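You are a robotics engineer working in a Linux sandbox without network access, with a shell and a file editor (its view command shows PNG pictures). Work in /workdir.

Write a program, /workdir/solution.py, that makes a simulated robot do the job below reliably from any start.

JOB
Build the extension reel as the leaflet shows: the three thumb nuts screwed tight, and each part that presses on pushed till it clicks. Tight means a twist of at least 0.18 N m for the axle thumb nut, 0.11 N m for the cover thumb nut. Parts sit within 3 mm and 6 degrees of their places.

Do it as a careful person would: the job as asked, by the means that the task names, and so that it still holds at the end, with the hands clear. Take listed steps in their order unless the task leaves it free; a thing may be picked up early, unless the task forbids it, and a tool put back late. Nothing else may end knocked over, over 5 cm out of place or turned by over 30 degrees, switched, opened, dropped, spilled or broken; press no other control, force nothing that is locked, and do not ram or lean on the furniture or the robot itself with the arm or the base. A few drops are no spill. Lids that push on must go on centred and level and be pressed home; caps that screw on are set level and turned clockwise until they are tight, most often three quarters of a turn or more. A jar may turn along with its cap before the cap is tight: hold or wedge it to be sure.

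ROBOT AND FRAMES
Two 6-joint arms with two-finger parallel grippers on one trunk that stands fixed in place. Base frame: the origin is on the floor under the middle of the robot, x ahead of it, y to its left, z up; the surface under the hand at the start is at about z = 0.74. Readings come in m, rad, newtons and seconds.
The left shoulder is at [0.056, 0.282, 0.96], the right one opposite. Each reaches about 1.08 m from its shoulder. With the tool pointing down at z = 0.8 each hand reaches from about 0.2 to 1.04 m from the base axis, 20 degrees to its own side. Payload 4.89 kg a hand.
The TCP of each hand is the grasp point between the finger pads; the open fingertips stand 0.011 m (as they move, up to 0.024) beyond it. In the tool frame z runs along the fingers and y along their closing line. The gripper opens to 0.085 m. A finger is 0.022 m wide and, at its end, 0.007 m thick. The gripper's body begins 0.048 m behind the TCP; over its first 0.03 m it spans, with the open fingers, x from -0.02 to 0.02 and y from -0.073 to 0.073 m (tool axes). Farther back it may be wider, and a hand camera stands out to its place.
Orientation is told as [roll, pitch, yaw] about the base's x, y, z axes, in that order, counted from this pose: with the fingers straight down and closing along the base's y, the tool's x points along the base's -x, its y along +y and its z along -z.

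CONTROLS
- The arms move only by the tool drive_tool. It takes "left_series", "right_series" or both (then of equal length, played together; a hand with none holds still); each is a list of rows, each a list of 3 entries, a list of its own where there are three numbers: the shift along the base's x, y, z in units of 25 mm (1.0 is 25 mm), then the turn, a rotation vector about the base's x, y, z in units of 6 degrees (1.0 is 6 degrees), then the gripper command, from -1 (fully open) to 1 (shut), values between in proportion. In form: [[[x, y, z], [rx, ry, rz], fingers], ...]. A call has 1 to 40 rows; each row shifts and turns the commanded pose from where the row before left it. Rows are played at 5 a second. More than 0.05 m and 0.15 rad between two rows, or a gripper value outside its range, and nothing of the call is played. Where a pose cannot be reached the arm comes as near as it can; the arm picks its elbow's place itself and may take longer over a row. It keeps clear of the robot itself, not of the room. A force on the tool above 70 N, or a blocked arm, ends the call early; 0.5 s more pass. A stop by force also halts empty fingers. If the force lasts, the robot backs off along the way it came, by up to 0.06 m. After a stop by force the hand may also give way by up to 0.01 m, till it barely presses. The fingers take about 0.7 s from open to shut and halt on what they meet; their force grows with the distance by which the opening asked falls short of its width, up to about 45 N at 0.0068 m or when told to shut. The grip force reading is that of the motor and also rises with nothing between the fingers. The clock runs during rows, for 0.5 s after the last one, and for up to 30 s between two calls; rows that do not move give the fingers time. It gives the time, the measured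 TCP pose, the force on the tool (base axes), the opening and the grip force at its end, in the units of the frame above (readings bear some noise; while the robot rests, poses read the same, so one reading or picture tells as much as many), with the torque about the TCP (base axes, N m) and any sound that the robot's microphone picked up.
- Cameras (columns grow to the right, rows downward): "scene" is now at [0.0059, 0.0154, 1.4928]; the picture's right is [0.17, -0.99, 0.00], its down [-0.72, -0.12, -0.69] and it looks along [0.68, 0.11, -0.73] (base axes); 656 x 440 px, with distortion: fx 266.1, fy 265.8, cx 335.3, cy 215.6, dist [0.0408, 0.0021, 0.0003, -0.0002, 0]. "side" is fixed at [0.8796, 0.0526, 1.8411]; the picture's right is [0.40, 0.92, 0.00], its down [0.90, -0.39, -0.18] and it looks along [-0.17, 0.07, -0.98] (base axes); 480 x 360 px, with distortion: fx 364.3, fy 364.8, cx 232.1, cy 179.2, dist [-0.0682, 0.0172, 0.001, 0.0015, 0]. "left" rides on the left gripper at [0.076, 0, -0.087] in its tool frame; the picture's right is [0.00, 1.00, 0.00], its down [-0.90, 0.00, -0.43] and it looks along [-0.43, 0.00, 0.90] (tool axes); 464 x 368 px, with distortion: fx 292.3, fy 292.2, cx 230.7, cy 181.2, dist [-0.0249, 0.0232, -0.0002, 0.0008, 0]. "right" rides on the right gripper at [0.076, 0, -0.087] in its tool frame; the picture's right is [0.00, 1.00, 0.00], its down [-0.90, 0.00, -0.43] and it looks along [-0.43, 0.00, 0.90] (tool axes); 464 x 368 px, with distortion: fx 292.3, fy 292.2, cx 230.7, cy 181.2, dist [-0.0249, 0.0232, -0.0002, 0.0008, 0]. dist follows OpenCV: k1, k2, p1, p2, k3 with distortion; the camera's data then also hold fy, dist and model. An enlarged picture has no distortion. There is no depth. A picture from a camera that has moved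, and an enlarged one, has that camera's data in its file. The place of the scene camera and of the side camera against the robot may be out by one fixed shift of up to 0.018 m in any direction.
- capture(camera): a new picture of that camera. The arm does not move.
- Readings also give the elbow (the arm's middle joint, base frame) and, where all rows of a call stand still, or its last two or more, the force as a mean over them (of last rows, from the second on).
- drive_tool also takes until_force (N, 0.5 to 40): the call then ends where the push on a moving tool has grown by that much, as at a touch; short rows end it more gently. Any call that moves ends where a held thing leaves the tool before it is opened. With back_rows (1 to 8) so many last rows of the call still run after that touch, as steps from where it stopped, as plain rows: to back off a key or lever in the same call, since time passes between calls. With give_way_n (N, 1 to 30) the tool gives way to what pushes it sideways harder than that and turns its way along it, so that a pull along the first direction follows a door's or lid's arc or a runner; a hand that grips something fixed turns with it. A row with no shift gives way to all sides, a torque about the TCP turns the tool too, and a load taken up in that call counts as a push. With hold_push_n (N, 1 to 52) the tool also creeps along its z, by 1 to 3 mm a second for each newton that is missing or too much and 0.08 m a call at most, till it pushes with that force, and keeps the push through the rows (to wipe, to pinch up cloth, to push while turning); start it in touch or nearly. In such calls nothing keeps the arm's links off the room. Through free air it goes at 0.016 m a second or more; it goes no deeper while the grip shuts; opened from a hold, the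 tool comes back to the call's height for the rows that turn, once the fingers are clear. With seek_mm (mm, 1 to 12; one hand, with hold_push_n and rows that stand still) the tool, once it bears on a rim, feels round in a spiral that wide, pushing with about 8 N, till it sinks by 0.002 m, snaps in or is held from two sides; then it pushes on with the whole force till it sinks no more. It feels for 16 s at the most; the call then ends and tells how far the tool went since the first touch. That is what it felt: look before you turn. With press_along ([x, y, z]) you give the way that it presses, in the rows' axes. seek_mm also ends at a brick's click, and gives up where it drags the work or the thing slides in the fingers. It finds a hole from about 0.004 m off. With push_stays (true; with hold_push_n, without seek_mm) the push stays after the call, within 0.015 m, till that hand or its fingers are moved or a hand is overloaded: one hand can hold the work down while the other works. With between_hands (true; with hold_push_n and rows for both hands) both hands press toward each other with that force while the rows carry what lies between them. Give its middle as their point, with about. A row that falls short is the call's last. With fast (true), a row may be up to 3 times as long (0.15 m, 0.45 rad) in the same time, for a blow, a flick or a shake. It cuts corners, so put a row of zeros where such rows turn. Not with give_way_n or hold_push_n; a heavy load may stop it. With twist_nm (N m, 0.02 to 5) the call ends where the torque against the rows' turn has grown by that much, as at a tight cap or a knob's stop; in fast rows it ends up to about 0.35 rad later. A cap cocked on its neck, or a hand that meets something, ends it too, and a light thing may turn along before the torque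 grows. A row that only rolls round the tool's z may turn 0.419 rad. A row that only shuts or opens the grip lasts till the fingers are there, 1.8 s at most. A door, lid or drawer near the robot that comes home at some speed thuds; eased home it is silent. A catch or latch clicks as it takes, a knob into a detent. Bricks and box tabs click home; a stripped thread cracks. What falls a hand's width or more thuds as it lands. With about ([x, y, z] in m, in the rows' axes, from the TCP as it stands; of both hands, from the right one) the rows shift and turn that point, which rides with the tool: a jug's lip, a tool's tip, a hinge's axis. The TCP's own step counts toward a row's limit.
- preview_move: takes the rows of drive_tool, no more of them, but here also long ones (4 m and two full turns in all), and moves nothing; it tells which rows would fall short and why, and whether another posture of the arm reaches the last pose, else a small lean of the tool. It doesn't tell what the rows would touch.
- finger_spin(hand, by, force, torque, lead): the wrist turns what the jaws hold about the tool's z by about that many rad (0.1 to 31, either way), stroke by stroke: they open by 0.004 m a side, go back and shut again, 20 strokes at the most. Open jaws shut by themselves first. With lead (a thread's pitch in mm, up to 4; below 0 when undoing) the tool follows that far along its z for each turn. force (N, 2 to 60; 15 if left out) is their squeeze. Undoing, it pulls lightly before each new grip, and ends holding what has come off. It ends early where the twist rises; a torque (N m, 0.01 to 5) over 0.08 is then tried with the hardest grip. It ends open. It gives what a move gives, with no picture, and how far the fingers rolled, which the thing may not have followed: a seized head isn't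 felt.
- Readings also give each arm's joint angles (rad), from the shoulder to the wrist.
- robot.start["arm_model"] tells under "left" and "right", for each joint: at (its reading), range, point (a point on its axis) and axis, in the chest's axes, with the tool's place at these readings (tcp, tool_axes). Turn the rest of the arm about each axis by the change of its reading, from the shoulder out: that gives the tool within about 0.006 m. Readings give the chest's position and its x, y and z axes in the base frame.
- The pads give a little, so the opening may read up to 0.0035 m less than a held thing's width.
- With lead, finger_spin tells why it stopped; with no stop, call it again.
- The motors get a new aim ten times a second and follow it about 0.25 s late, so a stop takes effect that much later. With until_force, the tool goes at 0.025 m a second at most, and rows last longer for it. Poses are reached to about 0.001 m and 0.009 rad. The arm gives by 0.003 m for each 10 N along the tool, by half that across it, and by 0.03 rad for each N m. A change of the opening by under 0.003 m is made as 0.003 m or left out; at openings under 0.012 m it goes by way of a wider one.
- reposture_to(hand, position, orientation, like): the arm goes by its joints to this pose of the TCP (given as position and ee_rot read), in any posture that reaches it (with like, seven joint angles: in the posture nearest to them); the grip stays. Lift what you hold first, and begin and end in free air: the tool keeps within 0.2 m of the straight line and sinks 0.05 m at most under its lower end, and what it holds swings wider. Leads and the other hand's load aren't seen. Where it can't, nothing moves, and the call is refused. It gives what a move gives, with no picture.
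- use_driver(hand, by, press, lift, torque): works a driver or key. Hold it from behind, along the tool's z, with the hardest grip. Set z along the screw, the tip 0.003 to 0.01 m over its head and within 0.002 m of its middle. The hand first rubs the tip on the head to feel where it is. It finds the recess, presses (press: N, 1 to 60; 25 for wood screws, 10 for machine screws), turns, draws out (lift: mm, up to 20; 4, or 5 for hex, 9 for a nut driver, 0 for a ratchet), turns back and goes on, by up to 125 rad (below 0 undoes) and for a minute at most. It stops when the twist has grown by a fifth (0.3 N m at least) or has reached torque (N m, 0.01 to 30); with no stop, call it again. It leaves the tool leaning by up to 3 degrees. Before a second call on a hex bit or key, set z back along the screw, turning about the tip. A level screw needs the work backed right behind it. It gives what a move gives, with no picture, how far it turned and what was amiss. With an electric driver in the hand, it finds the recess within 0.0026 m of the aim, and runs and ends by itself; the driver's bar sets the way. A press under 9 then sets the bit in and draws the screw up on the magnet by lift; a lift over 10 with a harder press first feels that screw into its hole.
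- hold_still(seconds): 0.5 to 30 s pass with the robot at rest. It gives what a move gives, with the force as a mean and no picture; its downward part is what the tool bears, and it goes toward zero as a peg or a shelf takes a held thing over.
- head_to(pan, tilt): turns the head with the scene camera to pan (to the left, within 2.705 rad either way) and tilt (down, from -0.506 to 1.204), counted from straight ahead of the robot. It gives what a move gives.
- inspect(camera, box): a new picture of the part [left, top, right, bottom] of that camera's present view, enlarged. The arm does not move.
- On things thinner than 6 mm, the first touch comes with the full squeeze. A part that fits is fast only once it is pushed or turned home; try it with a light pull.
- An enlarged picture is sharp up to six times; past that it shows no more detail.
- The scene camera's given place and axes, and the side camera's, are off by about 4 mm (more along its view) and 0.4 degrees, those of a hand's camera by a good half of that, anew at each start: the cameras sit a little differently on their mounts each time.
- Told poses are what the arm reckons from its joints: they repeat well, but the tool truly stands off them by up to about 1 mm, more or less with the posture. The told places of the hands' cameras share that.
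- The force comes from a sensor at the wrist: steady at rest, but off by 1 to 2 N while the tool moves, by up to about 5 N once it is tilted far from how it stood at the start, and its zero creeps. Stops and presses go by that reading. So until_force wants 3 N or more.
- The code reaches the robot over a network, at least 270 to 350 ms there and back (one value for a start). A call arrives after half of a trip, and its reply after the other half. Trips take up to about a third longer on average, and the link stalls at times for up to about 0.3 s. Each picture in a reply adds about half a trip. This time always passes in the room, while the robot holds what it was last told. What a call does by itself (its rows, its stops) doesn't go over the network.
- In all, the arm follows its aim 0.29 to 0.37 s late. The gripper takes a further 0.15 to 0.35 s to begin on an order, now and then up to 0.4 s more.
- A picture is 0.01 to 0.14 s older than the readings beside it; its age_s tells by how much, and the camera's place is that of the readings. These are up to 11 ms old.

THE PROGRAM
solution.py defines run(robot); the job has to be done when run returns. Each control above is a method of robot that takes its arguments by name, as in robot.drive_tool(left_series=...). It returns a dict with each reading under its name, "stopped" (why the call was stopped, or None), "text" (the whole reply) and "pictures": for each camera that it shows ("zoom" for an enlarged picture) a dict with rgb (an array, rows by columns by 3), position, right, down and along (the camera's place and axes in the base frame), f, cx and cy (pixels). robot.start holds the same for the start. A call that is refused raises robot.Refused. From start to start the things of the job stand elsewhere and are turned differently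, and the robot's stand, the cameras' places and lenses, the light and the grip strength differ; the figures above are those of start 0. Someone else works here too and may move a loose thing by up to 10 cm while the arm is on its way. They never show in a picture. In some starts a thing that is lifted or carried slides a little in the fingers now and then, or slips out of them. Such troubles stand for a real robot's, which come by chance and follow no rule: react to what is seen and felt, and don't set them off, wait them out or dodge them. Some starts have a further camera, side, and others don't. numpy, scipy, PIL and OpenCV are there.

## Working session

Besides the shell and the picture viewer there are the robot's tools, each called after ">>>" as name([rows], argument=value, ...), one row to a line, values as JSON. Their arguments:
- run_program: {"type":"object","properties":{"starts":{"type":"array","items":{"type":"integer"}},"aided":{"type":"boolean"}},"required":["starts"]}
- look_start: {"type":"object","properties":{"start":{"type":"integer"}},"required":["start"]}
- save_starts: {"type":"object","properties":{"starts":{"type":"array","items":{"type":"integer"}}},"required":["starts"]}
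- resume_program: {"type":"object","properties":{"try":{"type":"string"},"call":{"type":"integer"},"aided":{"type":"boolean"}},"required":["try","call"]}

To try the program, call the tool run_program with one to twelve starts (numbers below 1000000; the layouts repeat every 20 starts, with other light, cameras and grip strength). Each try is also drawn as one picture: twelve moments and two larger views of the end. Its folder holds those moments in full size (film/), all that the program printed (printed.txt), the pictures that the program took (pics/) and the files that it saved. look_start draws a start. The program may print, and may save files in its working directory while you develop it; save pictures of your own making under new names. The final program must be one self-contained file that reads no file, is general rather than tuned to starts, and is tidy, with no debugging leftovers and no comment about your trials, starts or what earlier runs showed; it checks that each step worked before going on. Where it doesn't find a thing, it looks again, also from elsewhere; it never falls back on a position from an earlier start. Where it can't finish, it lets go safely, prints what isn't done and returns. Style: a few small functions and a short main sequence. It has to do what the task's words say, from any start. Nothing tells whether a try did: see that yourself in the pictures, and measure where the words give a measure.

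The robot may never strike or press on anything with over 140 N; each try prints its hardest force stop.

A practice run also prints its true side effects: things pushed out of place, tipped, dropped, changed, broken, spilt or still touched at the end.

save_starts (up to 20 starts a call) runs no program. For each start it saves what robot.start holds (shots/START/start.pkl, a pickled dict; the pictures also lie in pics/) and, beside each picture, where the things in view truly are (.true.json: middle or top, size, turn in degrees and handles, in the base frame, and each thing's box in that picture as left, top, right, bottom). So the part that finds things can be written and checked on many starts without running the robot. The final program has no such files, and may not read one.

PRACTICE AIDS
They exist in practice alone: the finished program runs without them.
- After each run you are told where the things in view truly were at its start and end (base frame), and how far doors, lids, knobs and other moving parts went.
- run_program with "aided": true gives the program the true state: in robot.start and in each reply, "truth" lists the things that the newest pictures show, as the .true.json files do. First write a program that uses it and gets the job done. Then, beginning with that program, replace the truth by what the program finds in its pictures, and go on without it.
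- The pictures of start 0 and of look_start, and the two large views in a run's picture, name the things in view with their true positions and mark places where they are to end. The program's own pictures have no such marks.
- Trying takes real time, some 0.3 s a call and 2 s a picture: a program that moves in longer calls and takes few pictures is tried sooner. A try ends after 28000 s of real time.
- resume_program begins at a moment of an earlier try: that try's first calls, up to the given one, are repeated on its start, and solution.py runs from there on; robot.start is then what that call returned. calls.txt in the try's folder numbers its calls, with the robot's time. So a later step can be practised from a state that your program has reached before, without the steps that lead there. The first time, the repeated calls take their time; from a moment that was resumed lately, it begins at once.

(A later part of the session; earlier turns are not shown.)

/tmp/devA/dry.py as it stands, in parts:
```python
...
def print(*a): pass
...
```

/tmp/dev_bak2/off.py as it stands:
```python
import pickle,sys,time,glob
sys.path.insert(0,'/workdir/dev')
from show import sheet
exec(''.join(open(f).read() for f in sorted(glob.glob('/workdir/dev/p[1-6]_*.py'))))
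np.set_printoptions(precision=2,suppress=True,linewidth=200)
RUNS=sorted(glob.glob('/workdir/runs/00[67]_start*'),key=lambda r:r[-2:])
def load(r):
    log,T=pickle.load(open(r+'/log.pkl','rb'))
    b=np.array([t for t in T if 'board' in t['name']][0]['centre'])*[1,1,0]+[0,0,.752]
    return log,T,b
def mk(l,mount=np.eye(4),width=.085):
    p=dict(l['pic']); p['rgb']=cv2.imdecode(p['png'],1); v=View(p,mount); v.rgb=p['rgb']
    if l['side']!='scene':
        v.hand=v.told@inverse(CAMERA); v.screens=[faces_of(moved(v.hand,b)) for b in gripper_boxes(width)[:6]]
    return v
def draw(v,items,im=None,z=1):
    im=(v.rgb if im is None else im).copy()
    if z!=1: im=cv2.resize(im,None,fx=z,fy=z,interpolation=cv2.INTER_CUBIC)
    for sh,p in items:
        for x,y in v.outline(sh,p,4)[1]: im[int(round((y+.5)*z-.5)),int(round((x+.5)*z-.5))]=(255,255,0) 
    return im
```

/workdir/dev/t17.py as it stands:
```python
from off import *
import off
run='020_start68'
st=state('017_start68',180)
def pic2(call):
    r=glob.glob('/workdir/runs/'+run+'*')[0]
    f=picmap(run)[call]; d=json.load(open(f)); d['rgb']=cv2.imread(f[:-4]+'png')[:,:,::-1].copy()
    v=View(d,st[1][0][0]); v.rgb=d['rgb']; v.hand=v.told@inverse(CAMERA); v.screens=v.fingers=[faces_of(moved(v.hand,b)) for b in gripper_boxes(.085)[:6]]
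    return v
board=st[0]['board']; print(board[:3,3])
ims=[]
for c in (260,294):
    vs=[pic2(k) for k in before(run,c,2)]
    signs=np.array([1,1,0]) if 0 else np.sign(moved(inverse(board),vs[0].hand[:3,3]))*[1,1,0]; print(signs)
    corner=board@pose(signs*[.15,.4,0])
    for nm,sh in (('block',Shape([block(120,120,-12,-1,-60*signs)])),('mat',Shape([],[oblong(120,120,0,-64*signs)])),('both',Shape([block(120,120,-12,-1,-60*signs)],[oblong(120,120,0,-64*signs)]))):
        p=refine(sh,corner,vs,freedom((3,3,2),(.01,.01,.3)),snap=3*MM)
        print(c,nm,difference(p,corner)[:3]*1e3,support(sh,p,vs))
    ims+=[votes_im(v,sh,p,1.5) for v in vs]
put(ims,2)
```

View /workdir/a.png

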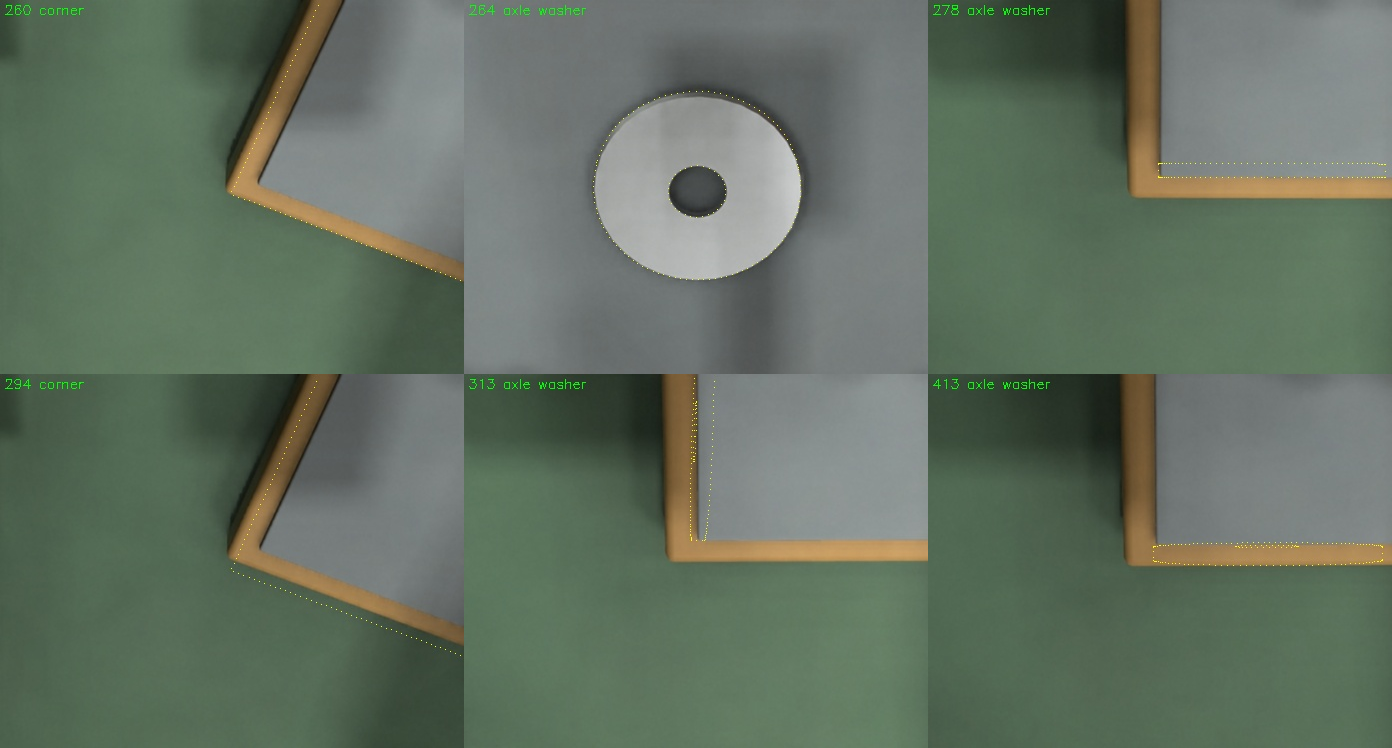

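```bash
cd /workdir/dev; export OMP_NUM_THREADS=1; sed -i 's/-60\*signs)/-60*signs[:2])/g' t17.py; python3 t17.py
```

```text
[ 0.75 -0.07  0.75]
[1. 1. 0.]
260 block [-0.    1.96 -0.31] (np.float64(0.8770038869121287), np.float64(236.1095703125))
260 mat [-0.36  1.61  0.14] (np.float64(0.9234419313195633), np.float64(230.55630493164062))
260 both [-0.35  1.67  0.22] (np.float64(0.8925362141927083), np.float64(447.40216064453125))
[1. 1. 0.]
294 block [-0.15  1.82 -0.34] (np.float64(0.8755750799897927), np.float64(232.07888183593752))
294 mat [-0.39  1.48 -0.06] (np.float64(0.9238863662934639), np.float64(224.4796600341797))
294 both [-0.39  1.58  0.01] (np.float64(0.8969927653771956), np.float64(440.5956970214844))
```

View /workdir/a.png

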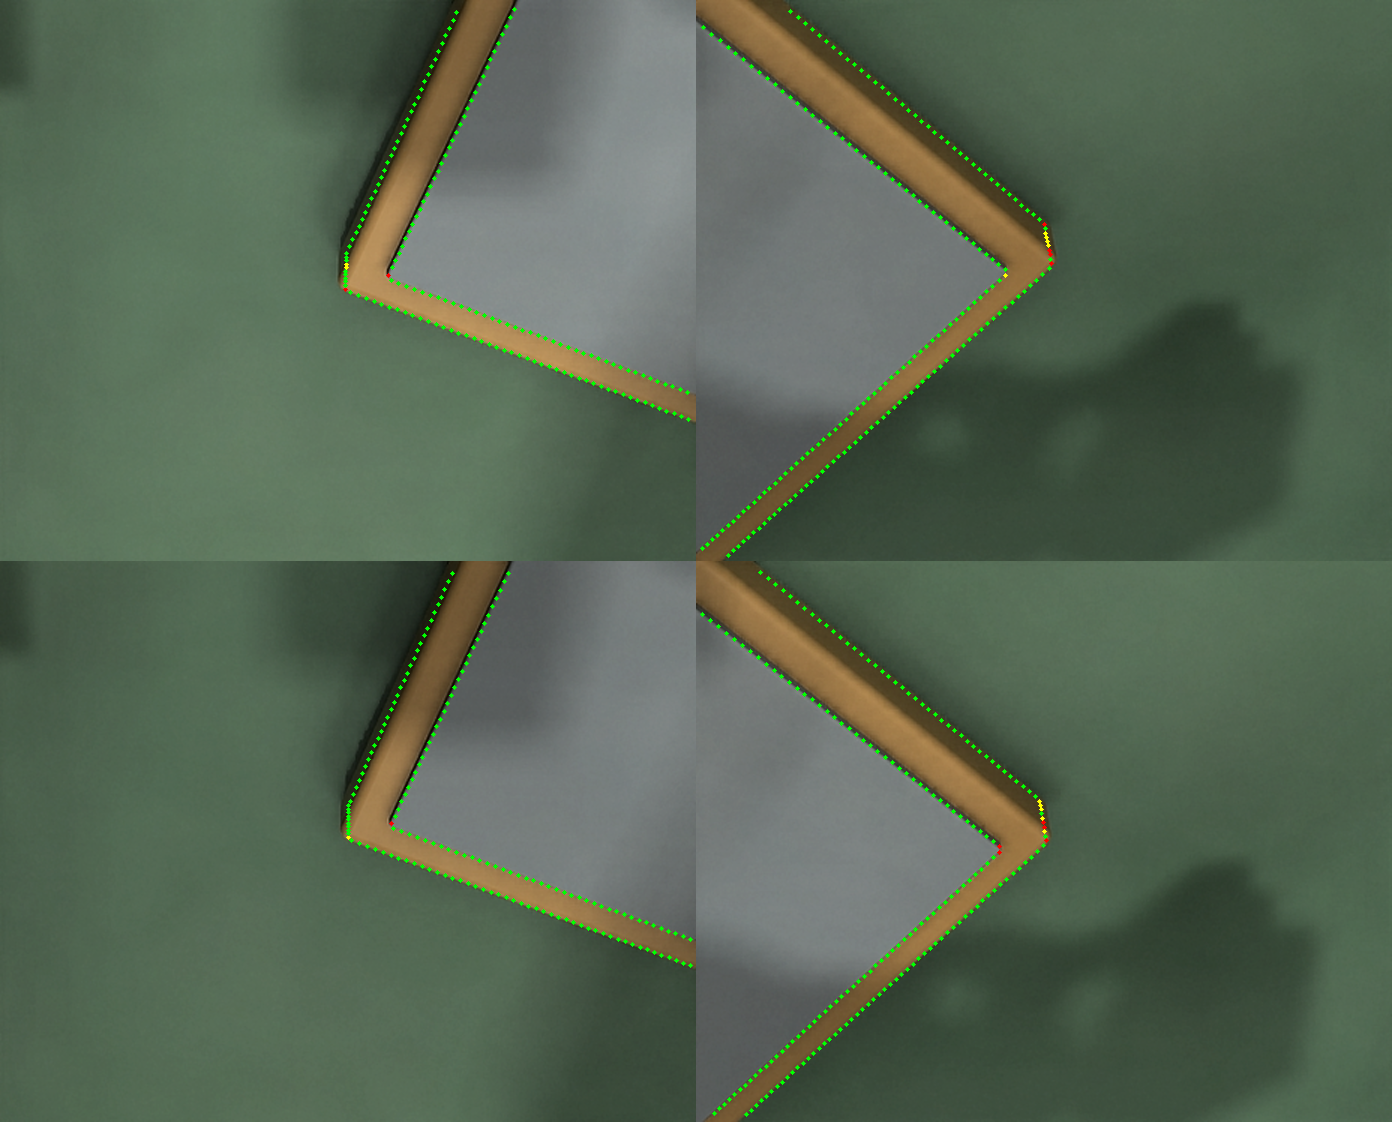

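```bash
cd /workdir/runs; python3 - <<'EOF'
import re,glob,collections
M=collections.defaultdict(list)
for f in glob.glob('01[467]_start*/notes.txt'):
    for l in open(f):
        m=re.match(r'(\d+) \d+s (measure|identify) ([a-z ]+?)(?: \d)? (?:left|right|\[).*tilt ([\d.]+) \(([-\d.]+) ([-\d.]+)\) ?(\w*)',l)
        if m and m[7]!='False': M[m[2],m[3]].append((float(m[5]),f[:11]+':'+m[1],round(float(m[4]))))
for k in sorted(M):
    v=sorted(M[k]); print(k,len(v),'median',v[len(v)//2][0],[x for x in v[:7]] if k[1] in('axle washer','bearing bush','lead guide','socket module') else [x[0] for x in v[:8]])
EOF
cat /workdir/dev/mc.py; cat /workdir/dev/dry.py
```

```text
('identify', 'axle thumb nut') 27 median 0.77 [0.7, 0.71, 0.73, 0.73, 0.74, 0.75, 0.76, 0.76]
('identify', 'axle washer') 28 median 0.91 [(0.88, '016_start48:88', 0), (0.89, '017_start68:289', 0), (0.9, '014_start24:92', 0), (0.9, '016_start50:106', 0), (0.9, '017_start68:233', 0), (0.9, '017_start68:363', 0), (0.91, '014_start22:88', 0)]
('identify', 'bearing bush') 316 median 0.25 [(0.13, '016_start48:609', 117), (0.13, '016_start48:745', 144), (0.14, '016_start48:417', 123), (0.14, '016_start48:719', 68), (0.14, '016_start48:773', 104), (0.15, '016_start48:241', 123), (0.15, '016_start48:929', 104)]
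('identify', 'carrying handle') 272 median 0.31 [0.12, 0.13, 0.13, 0.14, 0.16, 0.17, 0.17, 0.17]
('identify', 'cover thumb nut') 144 median 0.43 [0.22, 0.24, 0.27, 0.28, 0.28, 0.29, 0.29, 0.29]
('identify', 'crank grip') 113 median 0.37 [0.05, 0.15, 0.15, 0.16, 0.17, 0.18, 0.18, 0.18]
('identify', 'drum cover') 26 median 0.75 [0.7, 0.71, 0.71, 0.71, 0.72, 0.73, 0.73, 0.73]
('identify', 'lead guide') 88 median 0.46 [(0.22, '016_start48:2000', 88), (0.28, '016_start48:1853', 94), (0.32, '016_start48:1963', 162), (0.33, '016_start48:1857', 16), (0.34, '016_start41:396', 178), (0.34, '016_start48:1951', 90), (0.35, '016_start48:1839', 0)]
('identify', 'reel drum') 64 median 0.37 [-0.08, -0.06, -0.02, -0.01, 0.0, 0.01, 0.02, 0.04]
('identify', 'reset button') 28 median 0.87 [0.76, 0.79, 0.79, 0.8, 0.8, 0.8, 0.81, 0.83]
('identify', 'socket module') 30 median 0.85 [(0.76, '017_start62:84', 0), (0.79, '017_start62:759', 0), (0.79, '017_start67:84', 0), (0.81, '014_start22:84', 0), (0.81, '016_start48:84', 0), (0.81, '017_start64:84', 0), (0.82, '014_start23:84', 0)]
('identify', 'thermal cutout') 48 median 0.65 [0.16, 0.24, 0.28, 0.28, 0.28, 0.32, 0.32, 0.36]
('measure', 'axle thumb nut') 52 median 0.74 [0.69, 0.7, 0.7, 0.7, 0.71, 0.71, 0.71, 0.72]
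('measure', 'axle washer') 35 median 0.94 [(0.86, '014_start23:218', 0), (0.86, '016_start41:207', 4), (0.87, '016_start43:225', 0), (0.87, '016_start48:1547', 0), (0.9, '014_start22:216', 0), (0.9, '014_start24:213', 0), (0.9, '016_start55:226', 0)]
('measure', 'bearing bush') 35 median 0.85 [(0.76, '016_start41:132', 29), (0.76, '016_start43:149', 0), (0.77, '016_start48:132', 0), (0.79, '017_start65:132', 31), (0.8, '017_start61:132', 29), (0.8, '017_start69:140', 19), (0.81, '014_start23:132', 0)]
('measure', 'carrying handle') 63 median 0.71 [0.43, 0.59, 0.6, 0.61, 0.63, 0.64, 0.65, 0.65]
('measure', 'cover thumb nut') 47 median 0.83 [0.68, 0.69, 0.73, 0.73, 0.73, 0.76, 0.77, 0.77]
('measure', 'crank grip') 39 median 0.76 [0.44, 0.45, 0.46, 0.47, 0.47, 0.53, 0.54, 0.54]
('measure', 'drum cover') 21 median 0.82 [0.74, 0.8, 0.81, 0.82, 0.82, 0.82, 0.82, 0.82]
('measure', 'lead guide') 57 median 0.66 [(0.44, '016_start41:381', 0), (0.45, '016_start41:356', 0), (0.47, '016_start55:469', 83), (0.49, '016_start55:473', 84), (0.51, '016_start40:483', 0), (0.53, '016_start55:481', 179), (0.57, '016_start43:1659', 179)]
('measure', 'reel drum') 43 median 0.76 [0.68, 0.7, 0.7, 0.71, 0.71, 0.72, 0.72, 0.73]
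('measure', 'reset button') 28 median 0.88 [0.78, 0.79, 0.8, 0.8, 0.81, 0.81, 0.82, 0.82]
('measure', 'socket module') 22 median 0.86 [(0.67, '016_start46:1536', 175), (0.8, '017_start62:741', 0), (0.81, '017_start62:767', 0), (0.81, '017_start64:780', 0), (0.83, '017_start65:711', 18), (0.83, '017_start67:680', 0), (0.84, '017_start75:765', 0)]
('measure', 'thermal cutout') 50 median 0.79 [0.22, 0.59, 0.61, 0.63, 0.66, 0.69, 0.71, 0.72]
"""drop Monte Carlo on the planner alone: mc.py first last [part]"""
import sys; sys.path.insert(0,'/workdir/dev')
src=open('/workdir/dev/dry.py').read(); exec(src[:src.index("if __name__")])
class R0: start=pickle.load(open('/workdir/shots/2/start.pkl','rb'))
def setup(k,only=None):
    global TRUE
    rng=np.random.default_rng(k); TRUE=layout(k%20); names=list(PARTS); name=only or names[(k//20)%13]
    b=Bench(R0); b.places=TRUE; TRUE['shell']=nudged(TRUE['shell'],np.r_[rng.normal(size=2)*.006,0,0,0,rng.normal()*.1])
    for n in names[:names.index(name)]: TRUE[n]=b.seat(n); b.fitted.append(n)
    t=rng.uniform(0,1.05); xy=TRUE[name][:2,3]*(1-t)+b.seat(name)[:2,3]*t
    TRUE[name]=drop(name,xy,rng,.03)
    return b,name
def case(k):
    b,name=setup(k,ONLY); first=b.places[name]; kinds=[]
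    for i in range(6):
        try: m,kind=plan(b,name,b.arms)
        except Trouble: kinds.append('X'); break
        kinds.append(kind)
        if kind in('seat','hand over'): break
        if kind=='slide':
            w=sliding_way(b,name); p=b.places[name]; t=b.terrain(name); arm=b.arm_for(w[-1]); w2=w.copy(); w2[:,2]=moved(p,shape_of(name).points)[:,2].max()+fingertip(0)
            if max(t.clearance(arm.side,np.array([pose(q,s@DOWN) for q in w2]),0).min() for s in spins(Z,30))<-.002: kinds.append('X'); break
            b.places[name]=pose(p[:3,3]+(w[-1]-w[0]+np.random.default_rng(k+i).normal(size=3)*.0004)*[1,1,0],(b.places['board'] if name==WASHER else p)[:3,:3]); continue
        if kind=='lay':
            R=m.target[:3,:3]; z=R[:,2]; R=turn_onto(z,unit(z*[1,1,0]))@R; m.target=resting_on(name,moved(m.target,shape_of(name).middle)*[1,1,0]+Z*b.places['board'][2,3],R)
        b.places[name]=m.target
    rel=inverse(b.places['shell'])@first; mid=moved(rel,shape_of(name).middle)*1e3
    return k,name,kinds,mid.round().tolist(),round(np.hypot(*mid[:2])),round(tilt_of(first))
if __name__=='__main__':
    ONLY=sys.argv[3] if len(sys.argv)>3 else None
    res=Pool(2).map(case,eval(sys.argv[1]) if sys.argv[2]=='-' else range(int(sys.argv[1]),int(sys.argv[2])),2)
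    import collections
    for n in PARTS:
        rs=[r for r in res if r[1]==n]; bad=[r for r in rs if r[2][-1] not in('seat','hand over')]
        if rs: _print(n,len(bad),'/',len(rs),dict(collections.Counter('-'.join(x[:2] for x in r[2]) for r in rs)))
        for r in bad[:12]: _print('     ',r[0],'-'.join(x[:2] for x in r[2]),r[3:])
"""kinematic dry run: dry.py MODE first last   (MODE: real | rand | slip)"""
import sys,os; sys.path.insert(0,'/workdir/dev')
exec(open('/workdir/dev/off.py').read())
import traceback
from multiprocessing import Pool
from scipy.spatial.transform import Rotation as Ro
T0=time.time(); STATE=None; Rec=lambda r:r; LOGS=[]; _print=print
def note(*a):
    if a[0] in('TROUBLE','FAILED','DETOUR','PLAN','BAD'): LOGS.append(' '.join(str(x) for x in (a[:5] if a[0]=='PLAN' else a)))
def print(*a): pass
Wp=pickle.load(open('/workdir/dev/places.pkl','rb')); Rf={**pickle.load(open('/workdir/dev/fits0.pkl','rb')),**pickle.load(open('/workdir/dev/fits1.pkl','rb'))}
def layout(k):
    r=[r for r in RUNS if int(r[-2:])%20==k%20]
    if not r: return rough(k)
    r=r[0]; pl=dict(Wp[r]); pl['shell']=shifted(pl['shell'],-.6*MM*Z); pl['board']=shifted(pl['board'],-.6*MM*Z)
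    for (rr,tag),p in Rf.items():
        if rr==r: pl[tag[0] if tag[0] in PARTS else tag[0]+(' 2' if tag[0]+' 1' in pl else ' 1')]=p
    if pl['axle washer'][2,2]<0: pl['axle washer']=pl['axle washer']@pose([0,0,.0018],turn(X*np.pi))
    return pl
def rough(k):
    T=[]; rng=np.random.default_rng(k)
    for f in glob.glob('/workdir/shots/%d/pics/*.true.json'%(k%20)): T+=[t for t in json.load(open(f))['things'] if not any(np.allclose(t['centre'],o['centre'],atol=.003) for o in T)]
    c=[t for t in T if 'board' in t['name']][0]['centre']; b=pose([c[0]-.005,c[1],.752]); pl=dict(board=b,shell=b,leaflet=b@pose([.195,rng.uniform(-.03,.06),-.012]))
    for n in PARTS:
        t=[t for t in T if t['name']==n.rstrip(' 12')][n.endswith('2')]; sh=shape_of(n)
        R=turn(Z*np.radians(t.get('yaw',0)+rng.choice([-90,90])))@turn(Y*np.radians(t['tilt'])); p=pose(t['centre']-R@(sh.points.min(0)+sh.points.max(0))/2,R)
        pts=moved(p,sh.points); pl[n]=shifted(p,(Terrain({'board':b},.74).height(pts)-pts[:,2]).max()*Z)
    return pl
_bring=bring
def bring(bench,name): bench.robot.now=name; bench.robot.t=None; _bring(bench,name)
def terr(skip=()): return Terrain({k:v for k,v in TRUE.items() if k not in skip},TRUE['board'][2,3]-.012)
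def drop(name,xy,rng,spread):
    t=terr([name]); sh=shape_of(name)
    for k in range(300):
        face=FACES['up'] if PARTS[name].tint==ORANGE or 'washer' in name else FACES[rng.choice(['up','down','broad','broad','narrow'] if name!=HANDLE else ['broad','broad','down'])]
        if 'axle thumb' in name and rng.random()<.7: face=FACES[rng.choice(['up','down'])]
        p=resting_on(name,np.r_[xy+rng.normal(size=2)*spread*(1+k/100),0],turn(Z*rng.uniform(0,7))@face)
        pts=moved(p,hull_points(name)); h=t.height(pts,0); low=pts[:,2]<.003
        if p[0,3]<TRUE['board'][0,3]-.18 or p[0,3]>TRUE['board'][0,3]+.2 or h.max()>.83: continue
        z=(h-pts[:,2]).max()
        if z-h[low].min()<.003 or (PARTS[name].tint==ORANGE and k>30): return shifted(p,z*Z)
    return shifted(p,z*Z)
def nearest(shape,p,lim=.03):
    for k in ('board','leaflet'):
        if shape is SHAPES[k]: return TRUE[k]
    c=[k for k in PARTS if shape_of(k) is shape]
    if not c: return TRUE['shell']
    k=min(c,key=lambda k:np.linalg.norm(moved(TRUE[k],shape.middle)-moved(p,shape.middle)))
    if np.linalg.norm(moved(TRUE[k],shape.middle)-moved(p,shape.middle))>lim: return None
    return min(turned_alike(k,TRUE[k]),key=lambda q:np.linalg.norm(difference(q,p)[3:]))
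def refine(shape,p,*a,**k): q=nearest(shape,p); return p if q is None else q
def guess(shape,rot,middle,*a): r=rot[len(rot)//2]; return refine(shape,pose(middle-r@shape.middle,r))
def support(shape,p,v): return (.2,0) if nearest(shape,p,.003) is None else (.8,300)
has_colour=lambda *a:True
pin_down=lambda n,p,v:p
def recognise(n,v,spot,*a): p=pose(spot-shape_of(n).middle); q=nearest(shape_of(n),p,.06); return p if q is None else q
class Chart:
    def __init__(s,*a): pass
    def spots(s,name,places,hint=None):
        sh=shape_of(name)
        for k in PARTS:
            m=moved(TRUE[k],sh.middle)
            if shape_of(k) is sh and not any(shape_of(o) is sh and np.linalg.norm(moved(q,sh.middle)-m)<.01 for o,q in places.items()): yield m
_close=close_on
def close_on(bench,arm,name,p,width): bench.robot.want=name,p,width; _close(bench,arm,name,p,width)
def rawroll(a,h):
    JOINT_LOW[:]-=9; JOINT_HIGH[:]+=9; r=posture(a,h)[0][0,5]; JOINT_LOW[:]=LO0; JOINT_HIGH[:]=HI0; return r
LO0,HI0=JOINT_LOW.copy(),JOINT_HIGH.copy()
_al=align_drum
def align_drum(bench):
    r=bench.robot
    if r.rng.random()<.5 and not getattr(r,'spun',0):
        spin(r.rng.uniform(-3,3)*r.rng.random()); r.t=None
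    ok=_al(bench); r.spun=not ok
    if not ok: spin(yaw_of(inverse(bench.places[bench.rotor()])@TRUE['shell'])); r.t=None
    return ok
def spin(a):
    ch=TRUE['shell']@pose(rotation=turn(Z*a))@inverse(TRUE['shell'])
    for n in PARTS:
        if turns_freely(n) and np.linalg.norm((TRUE[n]-TRUE['shell'])[:2,3])<.075 and TRUE[n][2,3]<.83 and tilt_of(TRUE[n])<2 and (n=='reel drum' or TRUE[n][2,3]>.79): TRUE[n]=ch@TRUE[n]
class Fake:
    class Refused(Exception): pass
    def __init__(s,seed,slip):
        s.rng=np.random.default_rng(seed); s.slip=slip; s.h={'left':pose([.55,.27,1.06],DOWN),'right':pose([.57,-.18,1.04],DOWN)}
        s.w={k:.085 for k in s.h}; s.load={}; s.tq=0; s.t=None; s.n=0; s.rows=0; s.due=None; s.want=s.now=None
        s.start=dict(s.reading(),pictures={k:dict(f=292,cx=230,cy=181,rgb=np.zeros((368,464,3))) for k in('left','right','scene')})
    def reading(s,**k):
        d=dict(stopped=None,text='twist',heard=None); s.n+=1
        for a,h in s.h.items(): d.update({a+'_position':h[:3,3],a+'_ee_rot':Ro.from_matrix(h[:3,:3]@DOWN).as_euler('xyz'),a+'_grip_width':s.w[a],a+'_contact_force':np.zeros(3),a+'_wrist_torque':Z*s.tq,a+'_finger_force':0,a+'_joint angles':[rawroll(a,h)]})
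        return dict(d,**k)
    def head_to(s,**k): return s.reading()
    def finger_spin(s,hand,**k):
        n=min((k for k in PARTS if 'nut' in k),key=lambda k:np.linalg.norm(TRUE[k][:3,3]-s.h[hand][:3,3])); TRUE[n]=s.seat(n); s.t=None; return s.reading()
    def inspect(s,camera,box):
        c=s.h.get(camera,s.h['left'])@CAMERA
        return s.reading(pictures=dict(zoom=dict(rgb=np.full((36,46,3),128),position=c[:3,3],right=c[:3,0],down=c[:3,1],along=c[:3,2],f=20,cx=23,cy=18)))
    def seat(s,n):
        c=[TRUE[PARTS[k].base]@pose(np.array(PARTS[k].seat)*MM) for k in PARTS if shape_of(k) is shape_of(n)]
        return min(c,key=lambda q:np.linalg.norm(q[:3,3]-TRUE[n][:3,3]))
    def drive_tool(s,until_force=None,hold_push_n=None,seek_mm=None,press_along=None,**series):
        (key,rows),=series.items(); a=key[:-7]
        for sh,ro,g in rows:
            s.rows+=1; sh=np.array(sh)*.025; ro=np.radians(ro)*6
            if np.linalg.norm(sh)>.05 or np.linalg.norm(ro)>(.419 if not sh.any() else .15): note('BAD','row',sh,ro); raise s.Refused('row')
            old=s.h[a]; h=s.h[a]=nudged(old,np.r_[sh,ro]); w=(1-g)/2*.085
            lo=JOINT_LOW.copy(); JOINT_LOW[:]-=.22; JOINT_HIGH[:]+=.15; bad=np.isnan(posture(a,h)[0]).any(); JOINT_LOW[:]=lo; JOINT_HIGH[:]-=.15
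            if bad: note('BAD','unreachable',a,h[:3,3]); s.h[a]=old; return s.reading()
            if a in s.load and w>s.w[a]+1e-4: del s.load[a]; s.t=None
            if a not in s.load:
                if s.want:
                    nm,p,wd=s.want; s.want=None
                    for n in PARTS:
                        if shape_of(n) is shape_of(nm) and np.linalg.norm(moved(TRUE[n],shape_of(n).middle)-moved(p,shape_of(n).middle))<.004:
                            s.load[a]=n,inverse(h)@TRUE[n]; w=wd; s.t=None; s.due=s.rows+s.rng.integers(4,22) if s.rng.random()<s.slip else None
                s.w[a]=w
            if a in s.load: n,held=s.load[a]; TRUE[n]=h@held
            if s.t is None: s.t=terr([l[0] for l in s.load.values()]+[n for n in PARTS if s.now and shape_of(n) is shape_of(s.now) and not np.linalg.norm(difference(TRUE[n],s.seat(n))[:3])<.002])
            if hold_push_n:
                if ro.any(): s.tq+=.03; continue
                if a in s.load and 'nut' not in n: TRUE[n]=shifted(TRUE[n],(s.seat(n)-TRUE[n])[2,3]*Z); s.h[a]=TRUE[n]@inverse(held)
                s.tq=0; return s.reading(heard='snap')
            JOINT_LOW[:]-=.3; JOINT_HIGH[:]+=.2; room=gap=s.t.clearance(a,h,s.w[a],0)[0]; JOINT_LOW[:]=lo; JOINT_HIGH[:]-=.2
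            if a in s.load:
                if s.due and s.rows>=s.due and np.linalg.norm(sh)>.005 and len(s.load)==1:
                    del s.load[a]; s.w[a]=w; TRUE[n]=drop(n,TRUE[n][:2,3],s.rng,.03); s.t=None; note('BAD','slip',n,(inverse(TRUE['shell'])@TRUE[n])[:3,3].round(3).tolist(),round(tilt_of(TRUE[n]))); return s.reading(stopped='left the tool')
                d=difference(TRUE[n],s.seat(n)); part=PARTS[n]
                if np.linalg.norm(d[:2])<.003 and tilt_of(TRUE[n])<5: gap=d[2]-{'lay':0,'press':1.1,'screw':part.entry-6}[part.finish]*MM*(sh[2]<0)
                else: gap=min(room+.001,s.t.gap(h[None],moved(held,hull_points(n)),0)[0])
            if gap<0 and until_force and sh[2]<0:
                s.h[a]=shifted(h,min(-gap,-sh[2])*Z)
                if a in s.load: TRUE[n]=s.h[a]@held
                return s.reading(stopped='force')
            if min(gap,room)<-.003 and sh[2]<=.002 and sh.any(): note('BAD','hit',a,s.load.get(a,[0])[0],round(gap,3),round(room,3),h[:3,3].round(3).tolist()); break
        return s.reading()
def one(k):
    global TRUE
    TRUE=layout(k); del LOGS[:]; rng=np.random.default_rng(k); t0=time.time()
    if MODE=='rand':
        for n in PARTS:
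            if PARTS[n].tint!=ORANGE: TRUE[n]=drop(n,TRUE[n][:2,3],rng,.05)
    first=dict(TRUE); r=Fake(k,.3*(MODE=='slip'))
    try: run(r)
    except Exception: LOGS.append('CRASH '+traceback.format_exc()[-600:])
    pickle.dump((first,TRUE,LOGS),open('/tmp/dry_%d.pkl'%k,'wb'))
    odd=[l for i,l in enumerate(LOGS) if not l.startswith('PLAN') and l not in LOGS[:i] and 'left the tool' not in l and 'come up' not in l]
    if MODE=='slip' and not any(l.startswith(('FAILED','CRASH')) for l in odd): odd=[l for l in odd if 'BAD slip' not in l]
    return '%d: %d calls %d plans %.0fs '%(k,r.n,sum(l.startswith('PLAN') for l in LOGS),time.time()-t0)+' | '.join(odd[-6:])[:600]
if __name__=='__main__':
    MODE=sys.argv[1]; ks=range(int(sys.argv[2]),int(sys.argv[3])) if len(sys.argv)>3 else eval(sys.argv[2])
    for l in Pool(2).imap(one,ks): _print(l,flush=True)
```

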